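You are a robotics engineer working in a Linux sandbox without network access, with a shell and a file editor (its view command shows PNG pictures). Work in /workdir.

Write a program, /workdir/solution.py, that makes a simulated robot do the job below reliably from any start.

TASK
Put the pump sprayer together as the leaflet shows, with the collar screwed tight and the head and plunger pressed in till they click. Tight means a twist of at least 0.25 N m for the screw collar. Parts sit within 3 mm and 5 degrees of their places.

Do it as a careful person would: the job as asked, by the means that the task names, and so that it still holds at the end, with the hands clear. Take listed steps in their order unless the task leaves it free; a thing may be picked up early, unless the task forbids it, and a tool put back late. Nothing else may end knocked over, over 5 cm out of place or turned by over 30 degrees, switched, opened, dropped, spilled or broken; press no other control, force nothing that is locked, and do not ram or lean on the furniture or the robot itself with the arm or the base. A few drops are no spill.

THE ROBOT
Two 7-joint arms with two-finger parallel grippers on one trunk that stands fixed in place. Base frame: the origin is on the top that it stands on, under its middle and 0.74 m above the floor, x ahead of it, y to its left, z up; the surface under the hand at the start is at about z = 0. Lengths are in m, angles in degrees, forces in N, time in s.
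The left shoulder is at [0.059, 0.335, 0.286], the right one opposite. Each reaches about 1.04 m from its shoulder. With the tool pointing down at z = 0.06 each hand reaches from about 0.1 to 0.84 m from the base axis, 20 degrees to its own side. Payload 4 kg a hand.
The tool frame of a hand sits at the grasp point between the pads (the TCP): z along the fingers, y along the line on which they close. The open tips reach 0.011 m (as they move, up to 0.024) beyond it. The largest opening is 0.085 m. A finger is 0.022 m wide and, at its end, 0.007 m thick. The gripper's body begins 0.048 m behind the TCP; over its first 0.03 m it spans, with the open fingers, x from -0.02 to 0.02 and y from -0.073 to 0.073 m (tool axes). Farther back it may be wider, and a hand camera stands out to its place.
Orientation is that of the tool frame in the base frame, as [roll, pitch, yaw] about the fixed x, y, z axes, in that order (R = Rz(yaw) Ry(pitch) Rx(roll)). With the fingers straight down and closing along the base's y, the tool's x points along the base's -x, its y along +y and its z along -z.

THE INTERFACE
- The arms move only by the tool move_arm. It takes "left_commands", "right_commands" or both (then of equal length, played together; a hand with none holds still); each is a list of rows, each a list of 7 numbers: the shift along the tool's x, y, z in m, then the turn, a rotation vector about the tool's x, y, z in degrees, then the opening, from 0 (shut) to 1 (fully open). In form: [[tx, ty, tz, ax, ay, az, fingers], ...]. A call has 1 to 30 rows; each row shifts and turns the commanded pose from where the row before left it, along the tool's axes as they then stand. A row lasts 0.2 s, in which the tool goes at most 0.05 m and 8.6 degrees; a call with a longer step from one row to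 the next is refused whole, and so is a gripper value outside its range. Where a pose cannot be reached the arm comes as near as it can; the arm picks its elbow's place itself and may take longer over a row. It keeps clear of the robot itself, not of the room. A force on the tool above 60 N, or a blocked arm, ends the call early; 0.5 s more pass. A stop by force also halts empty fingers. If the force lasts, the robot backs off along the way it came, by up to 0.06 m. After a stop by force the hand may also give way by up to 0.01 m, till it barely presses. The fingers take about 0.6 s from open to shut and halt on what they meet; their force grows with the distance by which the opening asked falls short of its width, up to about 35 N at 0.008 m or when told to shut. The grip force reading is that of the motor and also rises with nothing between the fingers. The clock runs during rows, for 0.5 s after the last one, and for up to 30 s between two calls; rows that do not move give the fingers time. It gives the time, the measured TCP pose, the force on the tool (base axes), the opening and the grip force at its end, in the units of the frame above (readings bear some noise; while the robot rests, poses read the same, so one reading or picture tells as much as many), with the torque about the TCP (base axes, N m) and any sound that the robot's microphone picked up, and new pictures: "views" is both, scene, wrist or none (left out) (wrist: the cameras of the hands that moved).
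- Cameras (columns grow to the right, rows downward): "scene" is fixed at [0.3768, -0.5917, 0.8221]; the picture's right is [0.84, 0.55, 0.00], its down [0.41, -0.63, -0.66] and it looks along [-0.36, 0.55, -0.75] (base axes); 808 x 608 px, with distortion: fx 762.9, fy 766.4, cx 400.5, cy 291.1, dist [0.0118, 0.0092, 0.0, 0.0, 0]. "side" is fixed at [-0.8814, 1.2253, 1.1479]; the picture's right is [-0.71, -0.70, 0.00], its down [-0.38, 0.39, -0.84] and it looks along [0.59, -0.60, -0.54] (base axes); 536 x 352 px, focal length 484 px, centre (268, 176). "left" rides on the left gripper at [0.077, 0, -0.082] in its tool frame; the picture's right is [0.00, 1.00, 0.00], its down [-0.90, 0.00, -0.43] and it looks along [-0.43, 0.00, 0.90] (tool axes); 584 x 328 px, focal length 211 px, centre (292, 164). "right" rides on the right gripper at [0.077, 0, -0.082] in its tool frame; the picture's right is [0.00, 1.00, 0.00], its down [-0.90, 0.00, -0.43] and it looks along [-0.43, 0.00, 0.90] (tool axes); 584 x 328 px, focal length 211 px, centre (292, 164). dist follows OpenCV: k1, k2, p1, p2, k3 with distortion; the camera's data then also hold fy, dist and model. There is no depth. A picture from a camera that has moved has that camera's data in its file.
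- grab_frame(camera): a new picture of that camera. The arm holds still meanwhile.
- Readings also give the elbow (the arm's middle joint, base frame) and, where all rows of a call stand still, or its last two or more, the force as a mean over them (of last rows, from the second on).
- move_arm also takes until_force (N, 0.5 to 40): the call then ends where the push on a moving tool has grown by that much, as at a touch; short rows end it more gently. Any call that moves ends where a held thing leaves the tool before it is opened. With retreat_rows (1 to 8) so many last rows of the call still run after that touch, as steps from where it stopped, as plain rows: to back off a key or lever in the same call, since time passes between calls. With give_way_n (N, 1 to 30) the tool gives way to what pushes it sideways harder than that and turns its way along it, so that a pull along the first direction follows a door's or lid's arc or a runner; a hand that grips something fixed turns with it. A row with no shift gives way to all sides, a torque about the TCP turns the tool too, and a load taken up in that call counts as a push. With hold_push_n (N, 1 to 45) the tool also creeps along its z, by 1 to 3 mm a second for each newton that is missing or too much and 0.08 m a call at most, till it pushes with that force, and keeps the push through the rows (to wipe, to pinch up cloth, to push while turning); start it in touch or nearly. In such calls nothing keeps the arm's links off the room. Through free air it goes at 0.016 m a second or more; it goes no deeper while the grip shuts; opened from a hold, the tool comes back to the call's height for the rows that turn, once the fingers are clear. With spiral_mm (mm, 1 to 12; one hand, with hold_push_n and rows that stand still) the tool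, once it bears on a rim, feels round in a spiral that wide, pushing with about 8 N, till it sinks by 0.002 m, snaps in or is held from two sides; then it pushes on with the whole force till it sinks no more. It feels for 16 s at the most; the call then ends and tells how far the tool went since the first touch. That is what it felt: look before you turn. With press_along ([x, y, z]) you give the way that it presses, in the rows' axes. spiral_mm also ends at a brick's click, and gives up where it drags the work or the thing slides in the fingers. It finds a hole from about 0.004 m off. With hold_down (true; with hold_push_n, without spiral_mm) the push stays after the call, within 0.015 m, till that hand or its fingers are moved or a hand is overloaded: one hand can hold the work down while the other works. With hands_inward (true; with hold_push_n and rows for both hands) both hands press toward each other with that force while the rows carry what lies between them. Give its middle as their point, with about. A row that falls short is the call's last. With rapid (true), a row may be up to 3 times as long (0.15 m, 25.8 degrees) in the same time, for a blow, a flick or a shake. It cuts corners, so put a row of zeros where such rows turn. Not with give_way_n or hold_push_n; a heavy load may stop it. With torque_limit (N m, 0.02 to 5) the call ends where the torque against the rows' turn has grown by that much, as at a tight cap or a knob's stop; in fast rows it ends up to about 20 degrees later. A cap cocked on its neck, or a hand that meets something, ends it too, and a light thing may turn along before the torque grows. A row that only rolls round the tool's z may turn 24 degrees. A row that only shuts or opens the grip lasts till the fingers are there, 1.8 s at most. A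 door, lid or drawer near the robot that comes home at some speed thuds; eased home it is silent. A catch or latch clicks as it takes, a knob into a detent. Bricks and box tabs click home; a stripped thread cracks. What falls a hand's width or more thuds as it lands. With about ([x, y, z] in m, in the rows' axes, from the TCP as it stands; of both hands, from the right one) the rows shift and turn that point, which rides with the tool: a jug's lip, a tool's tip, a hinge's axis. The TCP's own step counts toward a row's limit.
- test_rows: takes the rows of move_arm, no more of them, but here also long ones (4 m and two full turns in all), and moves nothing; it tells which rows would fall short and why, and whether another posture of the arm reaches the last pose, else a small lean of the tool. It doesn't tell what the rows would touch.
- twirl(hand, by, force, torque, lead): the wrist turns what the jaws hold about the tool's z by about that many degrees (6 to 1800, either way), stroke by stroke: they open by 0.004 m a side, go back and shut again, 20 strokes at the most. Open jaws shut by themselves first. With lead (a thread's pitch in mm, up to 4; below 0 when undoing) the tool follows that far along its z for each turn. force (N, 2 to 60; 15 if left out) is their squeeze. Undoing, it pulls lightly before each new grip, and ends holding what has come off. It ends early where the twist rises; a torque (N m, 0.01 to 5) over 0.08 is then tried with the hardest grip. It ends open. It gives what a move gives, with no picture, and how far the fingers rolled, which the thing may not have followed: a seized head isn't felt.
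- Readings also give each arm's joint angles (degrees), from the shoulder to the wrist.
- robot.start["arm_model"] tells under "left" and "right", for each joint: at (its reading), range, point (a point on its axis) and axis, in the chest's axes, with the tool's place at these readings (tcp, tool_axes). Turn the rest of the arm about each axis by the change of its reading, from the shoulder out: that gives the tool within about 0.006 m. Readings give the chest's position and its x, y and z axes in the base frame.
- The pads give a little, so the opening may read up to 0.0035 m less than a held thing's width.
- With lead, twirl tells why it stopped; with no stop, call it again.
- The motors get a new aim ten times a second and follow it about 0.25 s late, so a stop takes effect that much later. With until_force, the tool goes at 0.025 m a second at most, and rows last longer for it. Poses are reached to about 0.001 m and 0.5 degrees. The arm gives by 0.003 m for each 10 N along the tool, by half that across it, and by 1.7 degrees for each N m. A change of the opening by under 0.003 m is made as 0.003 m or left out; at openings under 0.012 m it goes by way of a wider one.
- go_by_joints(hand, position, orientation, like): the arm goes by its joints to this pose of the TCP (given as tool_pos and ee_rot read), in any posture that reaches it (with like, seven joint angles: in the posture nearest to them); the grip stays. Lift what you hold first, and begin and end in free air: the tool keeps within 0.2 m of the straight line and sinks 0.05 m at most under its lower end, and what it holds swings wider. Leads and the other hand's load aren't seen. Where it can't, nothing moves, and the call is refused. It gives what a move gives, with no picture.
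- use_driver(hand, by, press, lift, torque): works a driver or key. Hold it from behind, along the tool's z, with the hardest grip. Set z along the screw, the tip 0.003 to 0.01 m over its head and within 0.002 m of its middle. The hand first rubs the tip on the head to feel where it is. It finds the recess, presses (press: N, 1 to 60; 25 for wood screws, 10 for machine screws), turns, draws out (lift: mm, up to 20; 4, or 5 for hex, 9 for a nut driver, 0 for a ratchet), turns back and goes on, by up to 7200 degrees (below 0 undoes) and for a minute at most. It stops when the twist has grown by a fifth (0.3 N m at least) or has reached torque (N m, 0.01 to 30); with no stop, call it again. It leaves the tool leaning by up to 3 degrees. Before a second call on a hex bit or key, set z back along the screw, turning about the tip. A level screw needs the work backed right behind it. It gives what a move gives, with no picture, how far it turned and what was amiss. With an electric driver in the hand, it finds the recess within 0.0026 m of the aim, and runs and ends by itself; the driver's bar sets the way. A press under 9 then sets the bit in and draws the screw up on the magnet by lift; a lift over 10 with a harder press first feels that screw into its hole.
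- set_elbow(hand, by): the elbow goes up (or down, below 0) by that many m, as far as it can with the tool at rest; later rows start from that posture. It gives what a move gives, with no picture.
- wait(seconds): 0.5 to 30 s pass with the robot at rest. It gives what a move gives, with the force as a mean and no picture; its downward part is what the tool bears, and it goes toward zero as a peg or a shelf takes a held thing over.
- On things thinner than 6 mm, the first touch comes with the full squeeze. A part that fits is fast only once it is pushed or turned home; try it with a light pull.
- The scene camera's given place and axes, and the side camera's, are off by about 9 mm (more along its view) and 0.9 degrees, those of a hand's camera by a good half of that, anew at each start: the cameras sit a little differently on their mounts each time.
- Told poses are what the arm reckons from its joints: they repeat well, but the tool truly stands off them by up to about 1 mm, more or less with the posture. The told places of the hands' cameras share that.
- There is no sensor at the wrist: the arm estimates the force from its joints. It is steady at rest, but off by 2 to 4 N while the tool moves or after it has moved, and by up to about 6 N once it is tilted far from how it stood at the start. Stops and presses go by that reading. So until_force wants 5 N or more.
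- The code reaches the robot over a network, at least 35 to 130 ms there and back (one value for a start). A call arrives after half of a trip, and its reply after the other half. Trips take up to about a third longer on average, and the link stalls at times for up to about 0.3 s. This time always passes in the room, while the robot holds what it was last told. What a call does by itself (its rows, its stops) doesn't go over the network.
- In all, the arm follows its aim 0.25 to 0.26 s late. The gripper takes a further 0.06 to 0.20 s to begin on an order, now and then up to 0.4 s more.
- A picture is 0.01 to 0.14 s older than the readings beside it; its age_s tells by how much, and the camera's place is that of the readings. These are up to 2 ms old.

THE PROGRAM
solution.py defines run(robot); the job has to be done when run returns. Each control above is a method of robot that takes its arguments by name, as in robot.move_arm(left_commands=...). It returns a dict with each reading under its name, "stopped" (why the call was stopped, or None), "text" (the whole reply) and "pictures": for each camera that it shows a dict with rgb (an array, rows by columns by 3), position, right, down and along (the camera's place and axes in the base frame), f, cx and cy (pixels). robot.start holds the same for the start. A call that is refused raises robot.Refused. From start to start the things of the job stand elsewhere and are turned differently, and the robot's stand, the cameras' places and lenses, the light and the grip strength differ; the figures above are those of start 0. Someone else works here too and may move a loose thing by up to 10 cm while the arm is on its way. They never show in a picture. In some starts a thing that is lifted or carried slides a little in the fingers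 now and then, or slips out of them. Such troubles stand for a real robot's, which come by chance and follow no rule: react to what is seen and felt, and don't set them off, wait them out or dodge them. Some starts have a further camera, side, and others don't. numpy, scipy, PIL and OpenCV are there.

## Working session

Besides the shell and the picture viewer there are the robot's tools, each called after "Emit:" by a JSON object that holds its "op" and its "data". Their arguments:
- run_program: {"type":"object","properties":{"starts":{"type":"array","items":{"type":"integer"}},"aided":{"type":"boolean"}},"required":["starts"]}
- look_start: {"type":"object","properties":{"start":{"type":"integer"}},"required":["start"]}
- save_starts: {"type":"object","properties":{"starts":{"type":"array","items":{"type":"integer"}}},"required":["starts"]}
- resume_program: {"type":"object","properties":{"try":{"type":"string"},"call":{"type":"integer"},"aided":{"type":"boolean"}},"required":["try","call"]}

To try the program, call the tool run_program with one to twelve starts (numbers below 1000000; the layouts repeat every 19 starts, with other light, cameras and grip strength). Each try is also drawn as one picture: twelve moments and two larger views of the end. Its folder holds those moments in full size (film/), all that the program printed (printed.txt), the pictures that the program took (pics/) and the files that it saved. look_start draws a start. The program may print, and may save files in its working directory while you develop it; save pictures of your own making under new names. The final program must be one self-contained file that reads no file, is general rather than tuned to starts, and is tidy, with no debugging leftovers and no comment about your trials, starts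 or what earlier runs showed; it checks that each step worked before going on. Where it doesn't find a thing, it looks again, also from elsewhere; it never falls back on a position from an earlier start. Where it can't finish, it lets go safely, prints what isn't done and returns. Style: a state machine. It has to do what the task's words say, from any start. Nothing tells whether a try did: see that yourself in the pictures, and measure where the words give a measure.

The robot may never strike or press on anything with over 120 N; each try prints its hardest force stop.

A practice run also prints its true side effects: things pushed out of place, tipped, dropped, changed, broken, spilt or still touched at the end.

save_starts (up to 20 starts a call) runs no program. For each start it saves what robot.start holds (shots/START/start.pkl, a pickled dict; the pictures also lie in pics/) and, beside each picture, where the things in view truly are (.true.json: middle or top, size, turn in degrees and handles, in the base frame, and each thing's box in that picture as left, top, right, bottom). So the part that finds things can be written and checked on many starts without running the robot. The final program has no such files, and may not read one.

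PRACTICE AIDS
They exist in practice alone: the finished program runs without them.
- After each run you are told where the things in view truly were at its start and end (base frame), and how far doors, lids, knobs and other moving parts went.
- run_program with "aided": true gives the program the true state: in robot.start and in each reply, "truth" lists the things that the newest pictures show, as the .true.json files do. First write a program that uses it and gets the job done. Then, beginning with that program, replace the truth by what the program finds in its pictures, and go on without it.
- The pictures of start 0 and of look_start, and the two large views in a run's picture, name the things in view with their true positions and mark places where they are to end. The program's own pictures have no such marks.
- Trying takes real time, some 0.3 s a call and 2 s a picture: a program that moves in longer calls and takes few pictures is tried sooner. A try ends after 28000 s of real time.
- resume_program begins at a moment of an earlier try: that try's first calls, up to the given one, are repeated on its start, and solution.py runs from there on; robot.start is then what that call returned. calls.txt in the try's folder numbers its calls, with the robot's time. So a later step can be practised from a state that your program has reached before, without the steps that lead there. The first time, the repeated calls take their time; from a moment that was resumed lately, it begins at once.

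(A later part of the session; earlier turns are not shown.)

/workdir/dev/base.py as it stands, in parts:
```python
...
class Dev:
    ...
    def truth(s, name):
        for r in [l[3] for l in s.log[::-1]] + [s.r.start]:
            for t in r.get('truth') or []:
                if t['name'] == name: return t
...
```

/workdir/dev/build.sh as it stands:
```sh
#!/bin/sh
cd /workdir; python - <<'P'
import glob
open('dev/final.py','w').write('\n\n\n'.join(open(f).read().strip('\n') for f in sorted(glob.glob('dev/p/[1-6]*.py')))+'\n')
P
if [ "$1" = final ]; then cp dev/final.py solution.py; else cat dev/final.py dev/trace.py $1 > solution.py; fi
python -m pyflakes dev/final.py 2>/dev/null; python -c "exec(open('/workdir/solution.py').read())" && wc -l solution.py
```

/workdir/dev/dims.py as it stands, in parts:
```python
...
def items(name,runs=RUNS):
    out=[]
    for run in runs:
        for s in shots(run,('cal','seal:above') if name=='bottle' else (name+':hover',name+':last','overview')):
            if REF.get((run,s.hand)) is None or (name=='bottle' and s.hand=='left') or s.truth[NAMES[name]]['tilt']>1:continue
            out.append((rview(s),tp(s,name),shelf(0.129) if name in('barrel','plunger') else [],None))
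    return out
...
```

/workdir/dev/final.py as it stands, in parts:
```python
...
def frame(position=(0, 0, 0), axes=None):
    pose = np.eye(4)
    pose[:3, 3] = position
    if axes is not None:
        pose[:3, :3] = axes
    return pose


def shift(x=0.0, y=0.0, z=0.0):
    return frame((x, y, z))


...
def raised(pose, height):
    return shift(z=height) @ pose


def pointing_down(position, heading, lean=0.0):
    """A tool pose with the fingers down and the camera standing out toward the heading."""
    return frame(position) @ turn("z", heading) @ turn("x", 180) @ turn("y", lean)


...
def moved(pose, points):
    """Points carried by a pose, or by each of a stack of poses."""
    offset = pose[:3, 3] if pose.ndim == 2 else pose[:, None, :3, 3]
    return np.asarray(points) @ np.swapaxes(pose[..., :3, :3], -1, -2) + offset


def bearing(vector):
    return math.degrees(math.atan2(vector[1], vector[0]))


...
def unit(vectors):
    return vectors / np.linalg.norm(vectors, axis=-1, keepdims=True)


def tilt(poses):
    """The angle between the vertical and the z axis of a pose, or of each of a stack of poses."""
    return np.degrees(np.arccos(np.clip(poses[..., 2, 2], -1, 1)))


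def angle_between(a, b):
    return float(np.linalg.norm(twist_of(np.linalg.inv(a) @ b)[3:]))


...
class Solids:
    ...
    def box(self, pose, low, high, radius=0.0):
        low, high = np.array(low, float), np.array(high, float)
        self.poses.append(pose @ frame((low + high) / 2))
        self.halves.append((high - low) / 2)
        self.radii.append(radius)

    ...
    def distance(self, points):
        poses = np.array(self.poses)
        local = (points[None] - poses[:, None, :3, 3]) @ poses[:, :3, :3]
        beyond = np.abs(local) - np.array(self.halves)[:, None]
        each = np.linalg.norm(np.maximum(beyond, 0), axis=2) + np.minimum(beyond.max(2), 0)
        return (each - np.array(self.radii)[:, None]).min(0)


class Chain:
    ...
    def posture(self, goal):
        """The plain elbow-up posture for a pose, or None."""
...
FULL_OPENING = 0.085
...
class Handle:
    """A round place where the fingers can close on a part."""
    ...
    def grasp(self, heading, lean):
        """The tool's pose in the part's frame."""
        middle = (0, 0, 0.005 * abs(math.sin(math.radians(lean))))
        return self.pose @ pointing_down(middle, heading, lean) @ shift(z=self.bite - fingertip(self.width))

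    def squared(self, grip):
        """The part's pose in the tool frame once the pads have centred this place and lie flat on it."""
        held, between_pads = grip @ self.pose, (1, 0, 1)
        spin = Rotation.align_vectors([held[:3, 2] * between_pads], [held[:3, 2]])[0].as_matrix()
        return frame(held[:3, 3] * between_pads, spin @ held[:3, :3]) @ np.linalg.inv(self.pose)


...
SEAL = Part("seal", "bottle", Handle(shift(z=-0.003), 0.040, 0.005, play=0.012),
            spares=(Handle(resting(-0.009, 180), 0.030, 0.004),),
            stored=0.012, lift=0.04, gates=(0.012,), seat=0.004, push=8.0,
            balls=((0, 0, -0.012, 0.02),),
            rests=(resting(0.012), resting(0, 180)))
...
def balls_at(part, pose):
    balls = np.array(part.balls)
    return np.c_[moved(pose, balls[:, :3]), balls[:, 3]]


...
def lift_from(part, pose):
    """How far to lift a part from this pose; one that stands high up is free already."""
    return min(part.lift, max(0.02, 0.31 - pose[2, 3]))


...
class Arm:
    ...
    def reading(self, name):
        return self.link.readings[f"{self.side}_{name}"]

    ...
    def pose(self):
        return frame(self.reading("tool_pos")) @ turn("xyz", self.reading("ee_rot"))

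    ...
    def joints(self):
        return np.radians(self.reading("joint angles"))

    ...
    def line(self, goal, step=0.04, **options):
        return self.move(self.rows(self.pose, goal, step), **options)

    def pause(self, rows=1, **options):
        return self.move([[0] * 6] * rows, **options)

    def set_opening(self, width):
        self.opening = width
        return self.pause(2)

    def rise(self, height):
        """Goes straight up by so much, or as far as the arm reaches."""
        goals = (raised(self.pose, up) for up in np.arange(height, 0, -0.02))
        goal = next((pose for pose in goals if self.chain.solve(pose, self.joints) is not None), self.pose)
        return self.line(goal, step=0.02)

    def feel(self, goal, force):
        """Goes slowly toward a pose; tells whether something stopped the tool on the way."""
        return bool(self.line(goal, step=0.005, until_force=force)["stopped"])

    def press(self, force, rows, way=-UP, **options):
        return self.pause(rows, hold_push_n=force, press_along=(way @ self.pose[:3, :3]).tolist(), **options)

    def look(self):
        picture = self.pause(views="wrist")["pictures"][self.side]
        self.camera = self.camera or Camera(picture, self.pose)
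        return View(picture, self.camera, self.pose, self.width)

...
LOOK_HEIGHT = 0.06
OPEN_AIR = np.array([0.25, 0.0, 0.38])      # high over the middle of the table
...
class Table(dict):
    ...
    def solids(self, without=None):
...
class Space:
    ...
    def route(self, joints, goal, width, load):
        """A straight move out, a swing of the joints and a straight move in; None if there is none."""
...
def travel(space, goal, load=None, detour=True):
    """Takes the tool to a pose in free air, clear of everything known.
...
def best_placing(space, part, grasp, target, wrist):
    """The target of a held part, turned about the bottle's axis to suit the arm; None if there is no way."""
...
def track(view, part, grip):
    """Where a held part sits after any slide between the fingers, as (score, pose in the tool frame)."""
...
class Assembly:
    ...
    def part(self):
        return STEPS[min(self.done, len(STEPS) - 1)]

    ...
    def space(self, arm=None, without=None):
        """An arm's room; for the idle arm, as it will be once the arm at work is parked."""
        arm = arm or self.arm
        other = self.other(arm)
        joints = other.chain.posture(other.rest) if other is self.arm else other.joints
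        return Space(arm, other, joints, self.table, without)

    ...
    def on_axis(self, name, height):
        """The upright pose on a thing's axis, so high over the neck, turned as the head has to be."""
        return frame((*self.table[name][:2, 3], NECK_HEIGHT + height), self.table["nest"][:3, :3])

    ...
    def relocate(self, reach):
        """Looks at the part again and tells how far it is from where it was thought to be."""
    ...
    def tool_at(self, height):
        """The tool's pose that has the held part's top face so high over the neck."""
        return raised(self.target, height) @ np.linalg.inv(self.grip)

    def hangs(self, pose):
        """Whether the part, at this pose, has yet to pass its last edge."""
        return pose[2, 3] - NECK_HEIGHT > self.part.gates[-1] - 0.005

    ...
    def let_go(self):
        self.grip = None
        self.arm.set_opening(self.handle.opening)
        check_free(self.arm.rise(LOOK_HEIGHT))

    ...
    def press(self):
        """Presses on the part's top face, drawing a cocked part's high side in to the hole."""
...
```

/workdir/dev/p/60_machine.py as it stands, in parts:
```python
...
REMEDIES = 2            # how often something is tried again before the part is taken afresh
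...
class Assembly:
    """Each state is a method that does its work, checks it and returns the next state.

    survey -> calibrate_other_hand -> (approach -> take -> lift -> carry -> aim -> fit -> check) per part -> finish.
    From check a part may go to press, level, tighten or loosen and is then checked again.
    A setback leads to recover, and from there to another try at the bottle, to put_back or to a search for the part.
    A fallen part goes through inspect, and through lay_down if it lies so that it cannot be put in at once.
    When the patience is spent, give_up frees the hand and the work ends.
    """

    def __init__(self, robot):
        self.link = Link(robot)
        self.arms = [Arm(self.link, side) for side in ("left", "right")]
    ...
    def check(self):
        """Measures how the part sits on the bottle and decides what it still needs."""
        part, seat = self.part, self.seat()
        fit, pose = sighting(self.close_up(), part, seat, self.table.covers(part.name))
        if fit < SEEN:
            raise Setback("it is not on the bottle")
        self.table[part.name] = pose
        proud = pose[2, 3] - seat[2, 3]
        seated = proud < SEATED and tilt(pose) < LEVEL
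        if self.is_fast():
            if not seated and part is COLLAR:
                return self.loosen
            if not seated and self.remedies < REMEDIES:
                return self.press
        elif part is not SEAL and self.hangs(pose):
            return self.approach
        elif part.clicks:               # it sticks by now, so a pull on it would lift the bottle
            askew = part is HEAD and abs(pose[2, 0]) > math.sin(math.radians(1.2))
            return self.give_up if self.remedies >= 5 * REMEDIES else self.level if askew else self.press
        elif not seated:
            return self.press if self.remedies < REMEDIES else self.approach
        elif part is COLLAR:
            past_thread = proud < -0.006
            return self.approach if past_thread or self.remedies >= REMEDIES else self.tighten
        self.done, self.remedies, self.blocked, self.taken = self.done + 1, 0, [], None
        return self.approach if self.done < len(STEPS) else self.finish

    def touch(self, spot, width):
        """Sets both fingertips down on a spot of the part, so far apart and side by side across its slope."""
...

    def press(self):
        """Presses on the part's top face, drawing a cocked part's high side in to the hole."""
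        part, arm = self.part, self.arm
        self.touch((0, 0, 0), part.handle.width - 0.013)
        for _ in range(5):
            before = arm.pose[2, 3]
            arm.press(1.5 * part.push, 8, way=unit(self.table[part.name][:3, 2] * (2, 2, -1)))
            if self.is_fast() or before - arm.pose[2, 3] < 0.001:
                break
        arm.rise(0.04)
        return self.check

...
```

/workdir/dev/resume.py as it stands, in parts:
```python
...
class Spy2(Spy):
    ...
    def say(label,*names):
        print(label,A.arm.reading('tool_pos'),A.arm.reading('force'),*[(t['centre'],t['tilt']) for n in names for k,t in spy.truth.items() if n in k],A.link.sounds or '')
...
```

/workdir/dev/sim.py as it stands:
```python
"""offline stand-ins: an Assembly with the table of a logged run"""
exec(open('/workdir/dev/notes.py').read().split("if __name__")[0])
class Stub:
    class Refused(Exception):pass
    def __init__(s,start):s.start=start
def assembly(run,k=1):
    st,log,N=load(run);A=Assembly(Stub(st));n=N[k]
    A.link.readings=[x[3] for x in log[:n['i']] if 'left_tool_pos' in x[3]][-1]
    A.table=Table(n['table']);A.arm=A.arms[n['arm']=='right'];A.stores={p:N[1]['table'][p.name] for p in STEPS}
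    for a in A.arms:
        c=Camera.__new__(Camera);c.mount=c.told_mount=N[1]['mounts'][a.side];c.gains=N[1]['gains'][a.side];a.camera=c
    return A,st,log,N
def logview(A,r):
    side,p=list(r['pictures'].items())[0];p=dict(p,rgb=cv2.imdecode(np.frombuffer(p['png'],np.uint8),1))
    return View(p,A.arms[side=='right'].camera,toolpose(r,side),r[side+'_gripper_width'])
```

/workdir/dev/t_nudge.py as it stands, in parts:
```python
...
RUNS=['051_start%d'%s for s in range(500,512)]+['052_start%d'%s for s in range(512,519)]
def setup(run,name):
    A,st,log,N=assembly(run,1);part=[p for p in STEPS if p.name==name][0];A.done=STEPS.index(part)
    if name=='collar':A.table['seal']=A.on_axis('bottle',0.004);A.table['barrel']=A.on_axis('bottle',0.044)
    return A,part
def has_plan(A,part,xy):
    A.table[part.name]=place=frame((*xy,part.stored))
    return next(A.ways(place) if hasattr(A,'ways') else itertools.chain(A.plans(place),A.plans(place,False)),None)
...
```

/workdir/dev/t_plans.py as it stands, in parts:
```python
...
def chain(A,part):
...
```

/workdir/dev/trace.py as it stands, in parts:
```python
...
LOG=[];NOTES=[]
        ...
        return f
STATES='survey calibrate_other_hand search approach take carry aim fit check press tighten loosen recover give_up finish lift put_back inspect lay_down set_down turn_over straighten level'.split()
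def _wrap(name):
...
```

View /workdir/v/a.png

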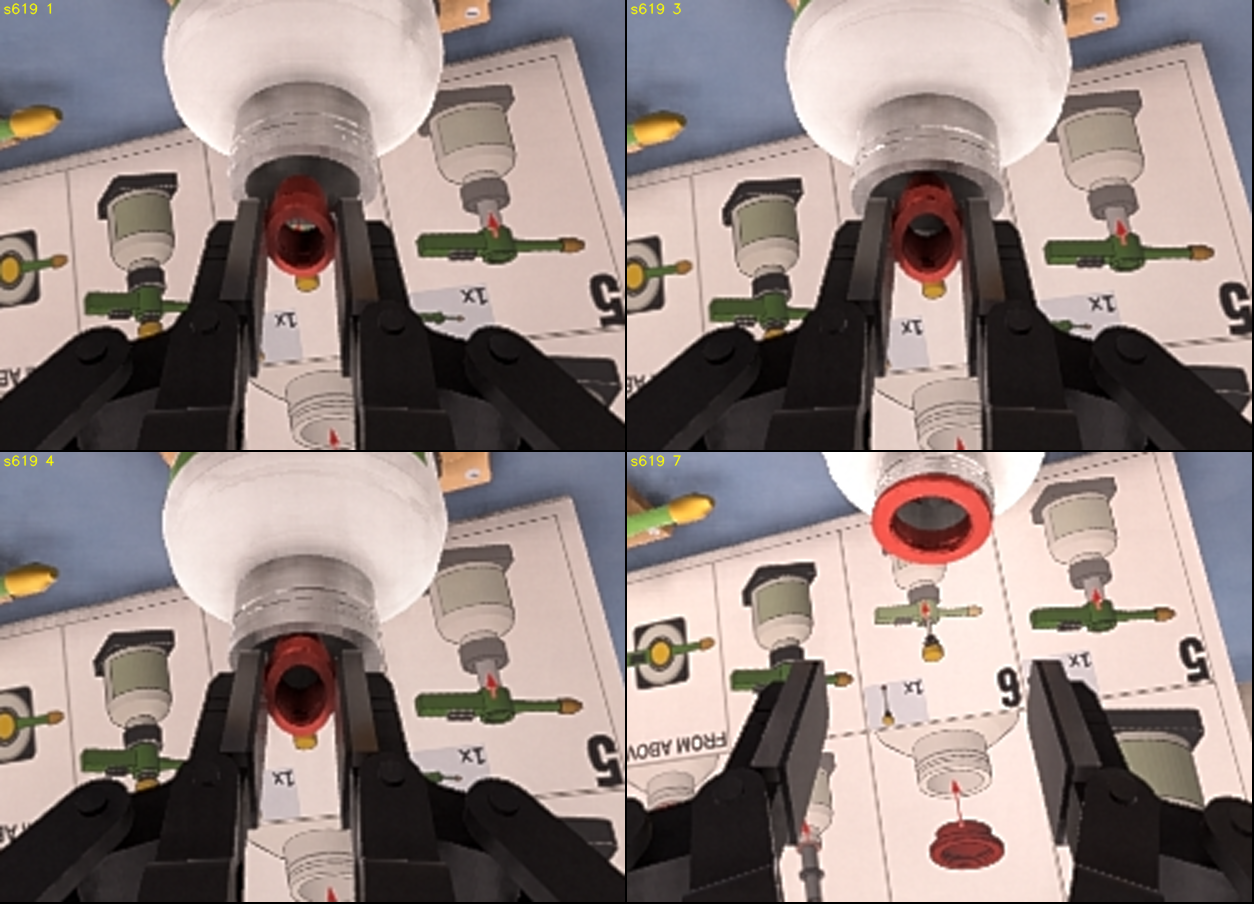

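```bash
cd /workdir; export OMP_NUM_THREADS=1; cat > /tmp/g.py <<'E'
def go(A,spy,say):
    arm=A.arm;part=SEAL
    place=A.table['seal']
    g=np.linalg.inv(place)@raised(arm.pose,-LOOK_HEIGHT)
    lean=180-float(tilt(g));heading=bearing(g[:3,0]);lean*=-np.sign(g[2,0])
    print('lean',lean,'heading',heading,g[:3,3],SEAL.handle.grasp(heading,lean)[:3,3],angle_between(g,SEAL.handle.grasp(heading,lean)))
    def state(l):
        t=[t for k,t in spy.truth.items() if 'seal' in k][0]
        e=moved(arm.pose@A.grip,(0,0,-0.006)) if A.grip is not None else None
        print(l,'w',arm.width,'f',arm.reading('grip_force'),'F',arm.reading('force'),'true',t['centre'],t['tilt'],'est',None if e is None else e.round(4))
    for w in (0.034,0.031,0.028):
        arm.set_opening(w);print('empty',w,arm.width,arm.reading('grip_force'))
    H=Handle(shift(z=-0.002),0.040,0.004,play=0.012)
    A.handle=H;A.grasp=H.grasp(heading,lean)
    arm.set_opening(H.opening)
    goal=place@A.grasp
    arm.line(raised(goal,0.032),step=0.02);arm.feel(goal,10);A.relocate(0.005)
    for w in (0.037,0.034,0.031):
        arm.set_opening(w)
        A.taken=A.grip=H.squared(np.linalg.inv(arm.pose)@A.table['seal'])
        arm.pause(views='wrist');state('grip %.3f'%w)
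    arm.feel(raised(arm.pose,0.04),12);arm.pause(views='wrist');state('lifted')
    A.target=best_placing(A.space(without=part),part,np.linalg.inv(A.grip),A.on_axis('bottle',0),arm.joints[6])
    travel(A.space(without=part),A.tool_at(0.037),balls_at(part,A.grip))
    v=arm.look();state('over');fit,grip=track(v,part,A.taken);print('track',fit,moved(arm.pose@grip,(0,0,-0.006)).round(4),tilt(arm.pose@grip),A.table['bottle'][:3,3])
    arm.line(A.tool_at(0.024),step=0.007);arm.feel(A.tool_at(0.016),7)
    arm.feel(A.tool_at(0.0),7);arm.pause(views='wrist');state('touch')
    if A.hangs(arm.pose@A.grip):
        r=arm.press(8,3,spiral_mm=4,views='wrist');print({k:v for k,v in r.items() if 'spiral' in k or k=='stopped'},r['text'][-400:]);state('spiral')
    A.let_go();arm.pause(views='wrist');state('end')
E
python dev/resume.py 054_start619 44 /tmp/g.py
```

```text
1848 solution.py
```

Emit:
{"op": "resume_program", "data": {"try": "054_start619", "call": 44, "aided": true}}

```text
start 619: the program ran to its end; ended at 195 s after 26 calls; force stops 0; side effects: none; picture: runs/056_start619/film.png
truly, at the start (base frame, m): neck seal middle [0.168, 0.168, 0.006], turned -108.0 degrees; pump barrel middle [0.23, 0.27, 0.092], turned -90.0 degrees; screw collar middle [0.129, -0.101, 0.011], turned -94.0 degrees; sprayer head middle [0.25, -0.248, 0.025], turned -90.0 degrees; pump plunger middle [0.23, 0.21, 0.099], turned -90.0 degrees; sprayer leaflet middle [0.404, -0.103, 0.133], turned -90.0 degrees; sprayer bottle middle [0.21, 0.0, 0.069], turned -90.0 degrees; glass polish tub middle [0.58, 0.52, 0.045], turned -72.0 degrees
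truly, at the end (base frame, m): neck seal middle [0.168, 0.168, 0.006], turned -108.0 degrees; pump barrel middle [0.23, 0.27, 0.092], turned -90.0 degrees; screw collar middle [0.129, -0.101, 0.011], turned -94.0 degrees; sprayer head middle [0.25, -0.248, 0.025], turned -90.0 degrees; pump plunger middle [0.23, 0.21, 0.099], turned -90.0 degrees; sprayer bottle middle [0.21, 0.0, 0.069], turned -90.0 degrees; sprayer leaflet middle [0.404, -0.103, 0.133], turned -90.0 degrees; glass polish tub middle [0.58, 0.52, 0.045], turned -72.0 degrees
lean 25.099999999999966 heading 170.0 [-0.00661622  0.00018422  0.015     ] [ 0.00726514 -0.00128104  0.01486966] 50.19999999999995
empty 0.034 0.0345 0.0
empty 0.031 0.0313 0.0
empty 0.028 0.0281 0.1
grip 0.037 w 0.0373 f 0.1 F [-0.2, 0.3, 0.3] true [0.168, 0.168, 0.006] 0 est [0.1683 0.1732 0.0062]
grip 0.034 w 0.034 f 0.1 F [-0.1, 0.4, 0.3] true [0.168, 0.168, 0.006] 0 est [0.1683 0.1732 0.0062]
grip 0.031 w 0.0313 f 0.1 F [-0.1, 0.3, 0.2] true [0.168, 0.168, 0.006] 0 est [0.1683 0.1732 0.0062]
lifted w 0.0313 f 0.0 F [1.1, 0.1, -0.3] true [0.168, 0.168, 0.006] 0 est [0.1678 0.1726 0.0464]
over w 0.0313 f 0.1 F [0.3, -1.0, 0.5] true [0.168, 0.168, 0.006] 0 est [ 0.2101 -0.0004  0.1597]
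track 0.04 [ 0.2101 -0.0004  0.1597] 0.12514116006767345 [ 2.09858876e-01 -5.10320870e-05  1.29000000e-01]
touch w 0.0313 f 0.1 F [0.4, -0.9, 0.5] true [0.168, 0.168, 0.006] 0 est [ 0.21   -0.0004  0.1235]
end w 0.052 f 0.0 F [1.0, -0.7, 0.2] true [0.168, 0.168, 0.006] 0 est None
```

```bash
cd /workdir; export OMP_NUM_THREADS=1; sed -i 's/lean\*=-np.sign/lean*=np.sign/' /tmp/g.py; python dev/resume.py 054_start619 44 /tmp/g.py
```

```text
1848 solution.py
```

Emit:
{"op": "resume_program", "data": {"try": "054_start619", "call": 44, "aided": true}}

```text
start 619: the program ran to its end; ended at 211 s after 28 calls; force stops 0; side effects: none; picture: runs/057_start619/film.png
truly, at the start (base frame, m): neck seal middle [0.168, 0.168, 0.006], turned -108.0 degrees; pump barrel middle [0.23, 0.27, 0.092], turned -90.0 degrees; screw collar middle [0.129, -0.101, 0.011], turned -94.0 degrees; sprayer head middle [0.25, -0.248, 0.025], turned -90.0 degrees; pump plunger middle [0.23, 0.21, 0.099], turned -90.0 degrees; sprayer leaflet middle [0.404, -0.103, 0.133], turned -90.0 degrees; sprayer bottle middle [0.21, 0.0, 0.069], turned -90.0 degrees; glass polish tub middle [0.58, 0.52, 0.045], turned -72.0 degrees
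truly, at the end (base frame, m): neck seal middle [0.167, 0.169, 0.006], turned -113.0 degrees; pump barrel middle [0.23, 0.27, 0.092], turned -90.0 degrees; screw collar middle [0.129, -0.101, 0.011], turned -94.0 degrees; sprayer head middle [0.25, -0.248, 0.025], turned -90.0 degrees; pump plunger middle [0.23, 0.21, 0.099], turned -90.0 degrees; sprayer bottle middle [0.211, 0.004, 0.073], turned -90.0 degrees; sprayer leaflet middle [0.404, -0.103, 0.133], turned -90.0 degrees; glass polish tub middle [0.58, 0.52, 0.045], turned -72.0 degrees
lean -25.099999999999966 heading 170.0 [-0.00661622  0.00018422  0.015     ] [-0.00726514  0.00128104  0.01486966] 3.7360189377228674e-14
empty 0.034 0.0345 0.0
empty 0.031 0.0313 0.0
empty 0.028 0.0281 0.1
grip 0.037 w 0.038 f 1.4 F [-0.6, -0.7, 1.3] true [0.168, 0.169, 0.006] 0 est [0.1669 0.1692 0.0059]
grip 0.034 w 0.034 f 0.4 F [-0.7, -1.0, 1.3] true [0.168, 0.169, 0.006] 0 est [0.1669 0.1692 0.0059]
grip 0.031 w 0.032 f 0.8 F [-0.7, -1.1, 1.2] true [0.168, 0.169, 0.006] 0 est [0.167  0.1691 0.006 ]
lifted w 0.0313 f 0.0 F [0.2, 0.8, 0.8] true [0.167, 0.169, 0.006] 0 est [0.1669 0.1688 0.0454]
over w 0.0313 f 0.0 F [-0.1, 0.0, 0.4] true [0.167, 0.169, 0.006] 0 est [0.21   0.0003 0.1605]
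track 0.04 [0.21   0.0003 0.1605] 0.00013251656166596575 [ 2.09858876e-01 -5.10320870e-05  1.29000000e-01]
touch w 0.0313 f 0.0 F [-1.7, -0.3, 0.7] true [0.167, 0.169, 0.006] 0 est [0.2093 0.0004 0.1322]
{'stopped': None} , 0.0]
right_gripper_width: 0.032
right_grip_force: 0.1
right_joint angles: [84.3, 23.5, -2.2, 115.6, 31.0, 53.1, 52.5]
right_elbow: [0.0818, -0.1639, 0.672]
right joints allow a turn about the tool's z of: [280.0, -170.0]
the right tool went since the first touch: [0.003, -0.0074, -0.0017]
chest position: [0.0, 0.0001, 0.2859]
chest axes: [[1.0, 0.0, 0.0001], [0.0, 1.0, 0.0], [-0.0001, 0.0, 1.0]]
spiral w 0.032 f 0.1 F [-1.1, -1.8, 8.5] true [0.167, 0.169, 0.006] 0 est [ 0.212  -0.0071  0.1303]
end w 0.0524 f 0.1 F [-0.1, -0.5, 0.9] true [0.167, 0.169, 0.006] 0 est None
```

```bash
cd /workdir; export OMP_NUM_THREADS=1; cat > /tmp/g.py <<'E'
def go(A,spy,say):
    arm=A.arm;top=A.table['seal'];print(top[:3,3],top[:3,2],A.table['bottle'][:3,3])
    arm.pause(views='wrist');say('start','seal','bottle')
    low=unit(top[:3,2]*(1,1,0))
    goal=frame(0.005*low)@arm.pose
    arm.line(goal,step=0.001,hold_push_n=4,views='wrist');say('wipe','seal','bottle')
    arm.rise(0.03);arm.pause(views='wrist');say('end','seal','bottle')
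E
python dev/resume.py 054_start619 66 /tmp/g.py
```

```text
1825 solution.py
```

Emit:
{"op": "resume_program", "data": {"try": "054_start619", "call": 66, "aided": true}}

```text
start 619: the program ran to its end; ended at 216 s after 4 calls; force stops 0; side effects: none; picture: runs/058_start619/film.png
truly, at the start (base frame, m): neck seal middle [0.168, 0.168, 0.006], turned -108.0 degrees; pump barrel middle [0.23, 0.27, 0.092], turned -90.0 degrees; screw collar middle [0.129, -0.101, 0.011], turned -94.0 degrees; sprayer head middle [0.25, -0.248, 0.025], turned -90.0 degrees; pump plunger middle [0.23, 0.21, 0.099], turned -90.0 degrees; sprayer leaflet middle [0.404, -0.103, 0.133], turned -90.0 degrees; sprayer bottle middle [0.21, 0.0, 0.069], turned -90.0 degrees; glass polish tub middle [0.58, 0.52, 0.045], turned -72.0 degrees
truly, at the end (base frame, m): neck seal middle [0.21, 0.0, 0.132], turned -123.0 degrees; pump barrel middle [0.23, 0.27, 0.092], turned -90.0 degrees; screw collar middle [0.129, -0.101, 0.011], turned -94.0 degrees; sprayer head middle [0.25, -0.248, 0.025], turned -90.0 degrees; pump plunger middle [0.23, 0.21, 0.099], turned -90.0 degrees; sprayer bottle middle [0.21, 0.0, 0.069], turned -90.0 degrees; sprayer leaflet middle [0.404, -0.103, 0.133], turned -90.0 degrees; glass polish tub middle [0.58, 0.52, 0.045], turned -72.0 degrees
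[0.20904637 0.00035853 0.1362174 ] [-0.19894142  0.11374522  0.97338807] [ 2.09858876e-01 -5.10320870e-05  1.29000000e-01]
start [0.2092, 0.0007, 0.1653] [0.3, -0.5, 1.8] ([0.21, 0.0, 0.132], 10) ([0.21, 0.0, 0.069], 0) 
wipe [0.2052, 0.0031, 0.1646] [2.1, -0.5, 2.3] ([0.21, 0.0, 0.132], 13) ([0.209, 0.001, 0.069], 0) 
end [0.2049, 0.003, 0.1938] [0.4, 0.0, -0.4] ([0.21, 0.0, 0.132], 13) ([0.21, 0.0, 0.069], 0)
```

```bash
cd /workdir; export OMP_NUM_THREADS=1; cat > /tmp/g.py <<'E'
def go(A,spy,say):
    arm=A.arm;top=A.table['seal']
    low=unit(top[:3,2]*(1,1,0));p0=arm.pose
    def seated():
        arm.pause(views='wrist');t=[t for k,t in spy.truth.items() if 'seal' in k][0];return t['tilt']<4 and t['centre'][2]<0.129
    for f in (20,30):
        arm.press(f,6,views='wrist');say('press %d'%f,'seal','bottle')
    arm.rise(0.02);ok=seated();say('end','seal','bottle')
    if ok:return
    arm.line(raised(p0,0.02));arm.feel(raised(p0,-0.005),6)
    r=arm.press(8,3,spiral_mm=4,views='wrist');say('spiral','seal','bottle');print([(k,v) for k,v in r.items() if 'went' in k],r['time'])
    arm.rise(0.02);ok=seated();say('end','seal','bottle')
E
python dev/resume.py 054_start619 66 /tmp/g.py
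```

```text
1830 solution.py
```

Emit:
{"op": "resume_program", "data": {"try": "054_start619", "call": 66, "aided": true}}

```text
start 619: the program ran to its end; ended at 218 s after 4 calls; force stops 0; side effects: none; picture: runs/059_start619/film.png
truly, at the start (base frame, m): neck seal middle [0.168, 0.168, 0.006], turned -108.0 degrees; pump barrel middle [0.23, 0.27, 0.092], turned -90.0 degrees; screw collar middle [0.129, -0.101, 0.011], turned -94.0 degrees; sprayer head middle [0.25, -0.248, 0.025], turned -90.0 degrees; pump plunger middle [0.23, 0.21, 0.099], turned -90.0 degrees; sprayer leaflet middle [0.404, -0.103, 0.133], turned -90.0 degrees; sprayer bottle middle [0.21, 0.0, 0.069], turned -90.0 degrees; glass polish tub middle [0.58, 0.52, 0.045], turned -72.0 degrees
truly, at the end (base frame, m): neck seal middle [0.21, 0.001, 0.127], turned -116.0 degrees; pump barrel middle [0.23, 0.27, 0.092], turned -90.0 degrees; screw collar middle [0.129, -0.101, 0.011], turned -94.0 degrees; sprayer head middle [0.25, -0.248, 0.025], turned -90.0 degrees; pump plunger middle [0.23, 0.21, 0.099], turned -90.0 degrees; sprayer bottle middle [0.21, 0.0, 0.069], turned -90.0 degrees; sprayer leaflet middle [0.404, -0.103, 0.133], turned -90.0 degrees; glass polish tub middle [0.58, 0.52, 0.045], turned -72.0 degrees
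press 20 [0.2104, 0.0001, 0.164] [0.3, -5.9, 21.7] ([0.211, 0.0, 0.135], 1) ([0.21, 0.001, 0.069], 0) 
press 30 [0.2103, 0.0001, 0.1638] [0.5, -6.7, 29.9] ([0.211, 0.0, 0.135], 1) ([0.21, 0.001, 0.069], 0) 
end [0.2095, 0.0001, 0.1712] [0.2, -0.9, 0.5] ([0.21, 0.001, 0.127], 0) ([0.21, 0.0, 0.069], 0)
```

```bash
cd /workdir; export OMP_NUM_THREADS=1; cat > /tmp/g.py <<'E'
def go(A,spy,say):
    arm=A.arm;top=A.table['seal']
    low=unit(top[:3,2]*(1,1,0));p0=arm.pose
    def seated():
        arm.pause(views='wrist');t=[t for k,t in spy.truth.items() if 'seal' in k][0];return t['tilt']<4 and t['centre'][2]<0.129
    r=arm.press(12,3,spiral_mm=4,views='wrist');say('spiral','seal','bottle');print([(k,v) for k,v in r.items() if 'went' in k],r['time'])
    arm.rise(0.02);ok=seated();say('end','seal','bottle')
E
python dev/resume.py 054_start619 66 /tmp/g.py
```

```text
1825 solution.py
```

Emit:
{"op": "resume_program", "data": {"try": "054_start619", "call": 66, "aided": true}}

```text
start 619: the program ran to its end; ended at 223 s after 3 calls; force stops 0; side effects: none; picture: runs/060_start619/film.png
truly, at the start (base frame, m): neck seal middle [0.168, 0.168, 0.006], turned -108.0 degrees; pump barrel middle [0.23, 0.27, 0.092], turned -90.0 degrees; screw collar middle [0.129, -0.101, 0.011], turned -94.0 degrees; sprayer head middle [0.25, -0.248, 0.025], turned -90.0 degrees; pump plunger middle [0.23, 0.21, 0.099], turned -90.0 degrees; sprayer leaflet middle [0.404, -0.103, 0.133], turned -90.0 degrees; sprayer bottle middle [0.21, 0.0, 0.069], turned -90.0 degrees; glass polish tub middle [0.58, 0.52, 0.045], turned -72.0 degrees
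truly, at the end (base frame, m): neck seal middle [0.209, 0.0, 0.127], turned -119.0 degrees; pump barrel middle [0.23, 0.27, 0.092], turned -90.0 degrees; screw collar middle [0.129, -0.101, 0.011], turned -94.0 degrees; sprayer head middle [0.25, -0.248, 0.025], turned -90.0 degrees; pump plunger middle [0.23, 0.21, 0.099], turned -90.0 degrees; sprayer bottle middle [0.21, 0.0, 0.069], turned -90.0 degrees; sprayer leaflet middle [0.404, -0.103, 0.133], turned -90.0 degrees; glass polish tub middle [0.58, 0.52, 0.045], turned -72.0 degrees
spiral [0.2109, -0.003, 0.1563] [0.9, 0.3, 1.0] ([0.209, 0.0, 0.127], 0) ([0.21, 0.0, 0.069], 0) 
[('the right tool went since the first touch', [0.0005, -0.0029, -0.0079])] 221.6
end [0.2111, -0.0028, 0.1767] [0.0, -0.1, 0.2] ([0.209, 0.0, 0.127], 0) ([0.21, 0.0, 0.069], 0)
```

```bash
cd /workdir; export OMP_NUM_THREADS=1; python - <<'E'
p='dev/p/60_machine.py';s=open(p).read()
s=s.replace('''        elif part is not SEAL and self.hangs(pose):
            return self.approach
''','''        elif part is SEAL:
            if not seated:
                return self.coax if self.remedies < 2 * REMEDIES else self.approach
        elif self.hangs(pose):
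            return self.approach
''')
s=s.replace('''    def press(self):
        """Presses on the part's top face''','''    def coax(self):
        """Rubs a cocked seal round under the fingertips until it drops into the neck."""
        self.touch((0, 0, 0), SEAL.handle.width - 0.013)
        self.arm.press(1.5 * SEAL.push, 3, spiral_mm=2 + 2 * self.remedies)
        self.arm.rise(0.04)
        return self.check

    def press(self):
        """Presses on the part's top face''')
s=s.replace("From check a part may go to press, level,","From check a part may go to coax, press, level,")
open(p,'w').write(s)
p='dev/trace.py';s=open(p).read();s=s.replace("straighten level'","straighten level coax'");open(p,'w').write(s)
E
head -20 dev/data.py
cat > /tmp/g.py <<'E'
def go(A,spy,say):
    A.arm.pause(views='wrist');say('start','seal','bottle')
    st=A.coax
    while A.done==0 and st.__name__ in('coax','check'):
        nm=st.__name__;st=st();say(nm,'seal','bottle')
        if nm=='coax':print([(k,v) for x in LOG[-3:] for k,v in x[3].items() if 'went' in k])
E
for r in 051_start503 053_start601 053_start611 054_start616; do python dev/notes.py $r 0 80 | grep -E "check|press" | head -2; done; python dev/resume.py 051_start503 $(python dev/notes.py 051_start503 0 80 | grep check | head -1 | cut -d' ' -f1) /tmp/g.py
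```

```text
import glob,pickle,sys,time,os
os.environ['OMP_NUM_THREADS']='1'
for f in sorted(glob.glob('/workdir/dev/p/[1-6]*.py'))+['/workdir/dev/truth.py']:exec(open(f).read())
sys.path.insert(0,'/workdir/dev');from mont import mont
from multiprocessing import Pool
np.set_printoptions(precision=4,suppress=True,linewidth=220)
RUNS=sorted(os.path.basename(os.path.dirname(f)) for f in glob.glob('/workdir/runs/01[26]_*/log.pkl'))
def toolpose(r,h): return frame(r[h+'_tool_pos'],Rotation.from_euler('xyz',r[h+'_ee_rot'],degrees=True).as_matrix())
def dec(p): return {**p,'rgb':cv2.imdecode(np.frombuffer(p['png'],np.uint8),1)}
class Shot: pass
def shots(run,tags=('',),hand=None):
    st,log=pickle.load(open(f'/workdir/runs/{run}/log.pkl','rb'));out=[];truth={t['name']:t for t in st.get('truth') or []};cams={}
    for i,(t,n,kw,r) in enumerate(log):
        if n!='test_rows':truth={**truth,**{x['name']:x for x in r.get('truth') or []}}
        for h,p in (r.get('pictures') or {}).items():
            if h in('left','right') and h not in cams:
                cams[h]=Camera(dec(p),toolpose(r,h))
            if h in('left','right') and any(x in t for x in tags) and hand in(None,h):
                s=Shot();s.run=run;s.i=i+1;s.tag=t;s.hand=h;s.pic=dec(p);s.tool=toolpose(r,h);s.width=r[h+'_gripper_width'];s.truth=truth;s.r=r;s.start=st;s.cam=cams[h];out.append(s)
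    return out
60 208s cpu1 r seal check est [ 0.211 -0.1    0.131] t14 0.79 
65 222s cpu0 r seal press est [ 0.211 -0.1    0.131] t14 
61 207s cpu1 r seal check est [ 0.21  -0.001  0.131] t13 0.84 
67 219s cpu0 r seal press est [ 0.21  -0.001  0.131] t13 
61 214s cpu1 r seal check est [ 0.211 -0.001  0.131] t12 0.84 
67 228s cpu0 r seal press est [ 0.211 -0.001  0.131] t12 
63 212s cpu1 r seal check est [0.211 0.001 0.131] t13 0.75 
69 225s cpu0 r seal press est [0.211 0.001 0.131] t13 
1834 solution.py
```

Emit:
{"op": "resume_program", "data": {"try": "051_start503", "call": 60, "aided": true}}

```text
start 503: the program ran to its end; ended at 256 s after 11 calls; force stops 0; side effects: none; picture: runs/061_start503/film.png
truly, at the start (base frame, m): neck seal middle [0.145, 0.13, 0.006], turned -110.0 degrees; pump barrel middle [0.23, 0.17, 0.092], turned -90.0 degrees; screw collar middle [0.036, -0.176, 0.011], turned -91.0 degrees; sprayer head middle [0.25, -0.348, 0.025], turned -90.0 degrees; pump plunger middle [0.23, 0.11, 0.099], turned -90.0 degrees; sprayer leaflet middle [0.503, -0.011, 0.133], turned -98.0 degrees; sprayer bottle middle [0.21, -0.1, 0.069], turned -90.0 degrees; glass polish tub middle [0.58, 0.42, 0.045], turned -72.0 degrees
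truly, at the end (base frame, m): neck seal middle [0.211, -0.099, 0.127], turned -142.0 degrees; pump barrel middle [0.23, 0.17, 0.092], turned -90.0 degrees; screw collar middle [0.036, -0.176, 0.011], turned -91.0 degrees; sprayer head middle [0.25, -0.348, 0.025], turned -90.0 degrees; pump plunger middle [0.23, 0.11, 0.099], turned -90.0 degrees; sprayer bottle middle [0.21, -0.1, 0.069], turned -90.0 degrees; sprayer leaflet middle [0.503, -0.011, 0.133], turned -98.0 degrees
start [0.2108, -0.0991, 0.1856] [1.0, -0.7, -1.0] ([0.21, -0.1, 0.132], 14) ([0.21, -0.1, 0.069], 0) 
coax [0.2077, -0.0963, 0.194] [1.1, -0.2, -2.3] ([0.211, -0.099, 0.127], 0) ([0.21, -0.1, 0.069], 0) 
[('the right tool went since the first touch', [-0.0032, 0.0025, -0.0001])]
check [0.211, -0.0997, 0.1821] [2.1, -0.8, 0.2] ([0.211, -0.099, 0.127], 0) ([0.21, -0.1, 0.069], 0)
```

```bash
cd /workdir; export OMP_NUM_THREADS=1; cat > dev/t_ways.py <<'E'
"""t_ways.py : random moves of the seal and the collar; is there a plan, a way in and a way out (kinematics only)"""
exec(open('/workdir/dev/t_nudge.py').read().split("def job")[0])
if len(sys.argv)>2: exec(open(sys.argv[2]).read())
def fake(A,arm,pose,joints,width):
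    r=A.link.readings=dict(A.link.readings);s=arm.side
    r[s+'_tool_pos']=pose[:3,3];r[s+'_ee_rot']=Rotation.from_matrix(pose[:3,:3]).as_euler('xyz',degrees=True);r[s+'_joint angles']=np.degrees(joints);r[s+'_gripper_width']=width
def trial(A,part,xy,rng):
    base=A.link.readings;arm0=A.arm
    try:
        p=has_plan(A,part,xy)
        if p is None:return 'noplan'
        arm,handle,grasp=p
        if arm is not A.arm:
            fake(A,A.arm,A.arm.rest,A.arm.chain.posture(A.arm.rest),0.085);A.arm=arm
        air=pointing_down(OPEN_AIR,bearing(OPEN_AIR-arm.chain.shoulder));ja=arm.chain.posture(air)
        place=A.table[part.name];hover=raised(place@grasp,LOOK_HEIGHT)
        if not (A.space().route(arm.joints,hover,handle.opening,None) or A.space().route(ja,hover,handle.opening,None)):return 'noin'
        bad=0
        for k in range(2):
            lifted=frame(rng.normal(0,0.0008,3))@raised(place@grasp,lift_from(part,place));j=arm.chain.posture(lifted)
            if j is None:return 'noik'
            bad+=A.space(without=part).route(j,air,0.018 if part is SEAL else handle.width,balls_at(part,np.linalg.inv(grasp))) is None
        if bad:return 'noout'
        if A.space().route(arm.chain.posture(hover),air,FULL_OPENING,None) is None:return 'noopen'
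        return 'ok'
    finally: A.link.readings=base;A.arm=arm0
def job(a):
    run,name=a;A,part=setup(run,name);rng=np.random.default_rng(int(run[9:]));home=A.table[name][:2,3].copy();n=0;out=[]
    sp=A.space(A.arm,part);sol=A.table.solids(part);sol.box(frame(), (-0.09, -0.03, 0), (0.067, 0.03, 0.102))
    out.append((run,name,home,-1,trial(A,part,home,np.random.default_rng(1))))
    while n<int(sys.argv[1]):
        t=rng.uniform(0,2*np.pi);xy=home+rng.uniform(0.05,0.1)*np.array([np.cos(t),np.sin(t)]);pt=np.array([[*xy,0.008]])
        d=min(sol.distance(pt)[0],sp.body.distance(pt)[0])-part.handle.width/2
        if d<0.016 or xy[0]<-0.03:continue
        n+=1;out.append((run,name,xy,d,trial(A,part,xy,np.random.default_rng(n))))
    return out
if __name__=='__main__':
  with Pool(2) as P:B=[b for r in P.map(job,[(r,n) for r in RUNS for n in('seal','collar')],1) for b in r]
  pickle.dump(B,open('/tmp/ways.pkl','wb'));print(collections.Counter((b[1],b[3]<0,b[4]) for b in B))
  for b in B:
    if b[4]!='ok':print(b[0][9:],b[1],b[2].round(3),'%.0f'%(b[3]*1e3),b[4])
E
time python dev/t_ways.py 15
```

```text
Still running in the background as job /tmp/bash_jobs.1000/8387acc97273 (pid 13520).
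```

```bash
cd /workdir; export OMP_NUM_THREADS=1; python dev/resume.py 053_start601 61 /tmp/g.py
```

```text
1834 solution.py
```

Emit:
{"op": "resume_program", "data": {"try": "053_start601", "call": 61, "aided": true}}

```text
start 601: the program ran to its end; ended at 254 s after 11 calls; force stops 0; side effects: none; picture: runs/062_start601/film.png
truly, at the start (base frame, m): neck seal middle [0.055, 0.111, 0.006], turned -81.0 degrees; pump barrel middle [0.23, 0.27, 0.092], turned -90.0 degrees; screw collar middle [0.034, -0.103, 0.011], turned -82.0 degrees; sprayer head middle [0.25, -0.248, 0.025], turned -90.0 degrees; pump plunger middle [0.23, 0.21, 0.099], turned -90.0 degrees; sprayer leaflet middle [0.452, -0.031, 0.133], turned -74.0 degrees; sprayer bottle middle [0.21, 0.0, 0.069], turned -90.0 degrees
truly, at the end (base frame, m): neck seal middle [0.21, -0.001, 0.127], turned -116.0 degrees; pump barrel middle [0.23, 0.27, 0.092], turned -90.0 degrees; screw collar middle [0.034, -0.103, 0.011], turned -82.0 degrees; sprayer head middle [0.25, -0.248, 0.025], turned -90.0 degrees; pump plunger middle [0.23, 0.21, 0.099], turned -90.0 degrees; sprayer bottle middle [0.21, 0.0, 0.069], turned -90.0 degrees; sprayer leaflet middle [0.452, -0.031, 0.133], turned -74.0 degrees; glass polish tub middle [0.58, 0.52, 0.045], turned -72.0 degrees
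start [0.2098, -0.001, 0.1825] [-1.2, -2.1, -0.9] ([0.21, -0.001, 0.132], 13) ([0.21, -0.001, 0.069], 0) 
coax [0.2038, -0.0028, 0.1955] [-0.7, -0.7, -1.4] ([0.21, -0.001, 0.127], 0) ([0.21, 0.0, 0.069], 0) 
[('the right tool went since the first touch', [-0.0047, -0.0016, 0.0026])]
check [0.21, -0.0007, 0.1811] [0.3, -1.5, -1.9] ([0.21, -0.001, 0.127], 0) ([0.21, 0.0, 0.069], 0)
```

```bash
cd /workdir; export OMP_NUM_THREADS=1; python dev/resume.py 053_start611 61 /tmp/g.py
```

```text
1834 solution.py
```

Emit:
{"op": "resume_program", "data": {"try": "053_start611", "call": 61, "aided": true}}

```text
start 611: the program ran to its end; ended at 262 s after 11 calls; force stops 0; side effects: none; picture: runs/063_start611/film.png
truly, at the start (base frame, m): neck seal middle [0.215, 0.111, 0.006], turned -83.0 degrees; pump barrel middle [0.23, 0.27, 0.092], turned -90.0 degrees; screw collar middle [0.162, -0.128, 0.011], turned -128.0 degrees; sprayer head middle [0.25, -0.248, 0.025], turned -90.0 degrees; pump plunger middle [0.23, 0.21, 0.099], turned -90.0 degrees; sprayer leaflet middle [0.472, -0.028, 0.133], turned -99.0 degrees; glass polish tub middle [0.58, 0.52, 0.045], turned -72.0 degrees; sprayer bottle middle [0.21, 0.0, 0.069], turned -90.0 degrees
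truly, at the end (base frame, m): neck seal middle [0.211, 0.0, 0.127], turned -120.0 degrees; pump barrel middle [0.23, 0.27, 0.092], turned -90.0 degrees; screw collar middle [0.162, -0.128, 0.011], turned -128.0 degrees; sprayer head middle [0.25, -0.248, 0.025], turned -90.0 degrees; pump plunger middle [0.23, 0.21, 0.099], turned -90.0 degrees; sprayer bottle middle [0.21, 0.0, 0.069], turned -90.0 degrees; sprayer leaflet middle [0.472, -0.028, 0.133], turned -99.0 degrees; glass polish tub middle [0.58, 0.52, 0.045], turned -72.0 degrees
start [0.2095, -0.0001, 0.1825] [-0.3, 0.5, -0.2] ([0.211, 0.0, 0.132], 13) ([0.21, 0.0, 0.069], 0) 
coax [0.2142, 0.0092, 0.1939] [0.6, 0.8, -1.4] ([0.211, 0.0, 0.127], 0) ([0.21, 0.0, 0.069], 0) 
[('the right tool went since the first touch', [0.0034, 0.0094, -0.0002])]
check [0.2095, 0.0002, 0.1821] [0.5, -1.5, -0.8] ([0.211, 0.0, 0.127], 0) ([0.21, 0.0, 0.069], 0)
```

```bash
cd /workdir; export OMP_NUM_THREADS=1; python dev/resume.py 054_start616 63 /tmp/g.py
```

```text
1834 solution.py
```

Emit:
{"op": "resume_program", "data": {"try": "054_start616", "call": 63, "aided": true}}

```text
start 616: the program ran to its end; ended at 245 s after 11 calls; force stops 0; side effects: none; picture: runs/064_start616/film.png
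truly, at the start (base frame, m): neck seal middle [0.081, 0.244, 0.006], turned -93.0 degrees; pump barrel middle [0.23, 0.27, 0.092], turned -90.0 degrees; screw collar middle [0.089, -0.197, 0.011], turned -69.0 degrees; sprayer head middle [0.25, -0.248, 0.025], turned -90.0 degrees; pump plunger middle [0.23, 0.21, 0.099], turned -90.0 degrees; sprayer leaflet middle [0.467, -0.084, 0.133], turned -70.0 degrees; sprayer bottle middle [0.21, 0.0, 0.069], turned -90.0 degrees; glass polish tub middle [0.58, 0.52, 0.045], turned -72.0 degrees
truly, at the end (base frame, m): neck seal middle [0.21, -0.001, 0.127], turned -107.0 degrees; pump barrel middle [0.23, 0.27, 0.092], turned -90.0 degrees; screw collar middle [0.089, -0.197, 0.011], turned -69.0 degrees; sprayer head middle [0.25, -0.248, 0.025], turned -90.0 degrees; pump plunger middle [0.23, 0.21, 0.099], turned -90.0 degrees; sprayer bottle middle [0.21, -0.001, 0.069], turned -90.0 degrees; sprayer leaflet middle [0.467, -0.084, 0.133], turned -70.0 degrees; glass polish tub middle [0.58, 0.52, 0.045], turned -72.0 degrees
start [0.2106, 0.0007, 0.1855] [-2.7, 0.4, 3.9] ([0.21, 0.0, 0.132], 13) ([0.21, 0.0, 0.069], 0) 
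coax [0.2106, 0.0, 0.1968] [-4.2, 0.7, 0.7] ([0.21, -0.001, 0.127], 0) ([0.21, -0.001, 0.069], 0) 
[('the right tool went since the first touch', [-0.0003, -0.0004, -0.0082])]
check [0.2103, 0.0006, 0.1817] [-3.2, -0.2, 2.0] ([0.21, -0.001, 0.127], 0) ([0.21, -0.001, 0.069], 0)
```

```bash
cat /tmp/bash_jobs.1000/8387acc97273/stdout /tmp/bash_jobs.1000/8387acc97273/stderr
```

```text
Counter({('collar', np.False_, 'ok'): 284, ('seal', np.False_, 'ok'): 280, ('seal', True, 'ok'): 19, ('collar', True, 'ok'): 19, ('seal', np.False_, 'noopen'): 3, ('seal', np.False_, 'noin'): 2, ('collar', np.False_, 'noin'): 1})
507 seal [0.152 0.231] 16 noopen
510 seal [-0.008  0.239] 44 noopen
510 collar [-0.026 -0.262] 38 noin
512 seal [-0.028  0.261] 45 noin
513 seal [-0.028  0.259] 45 noin
515 seal [0.153 0.266] 17 noopen

real	10m20.742s
user	18m15.476s
sys	1m32.847s
```

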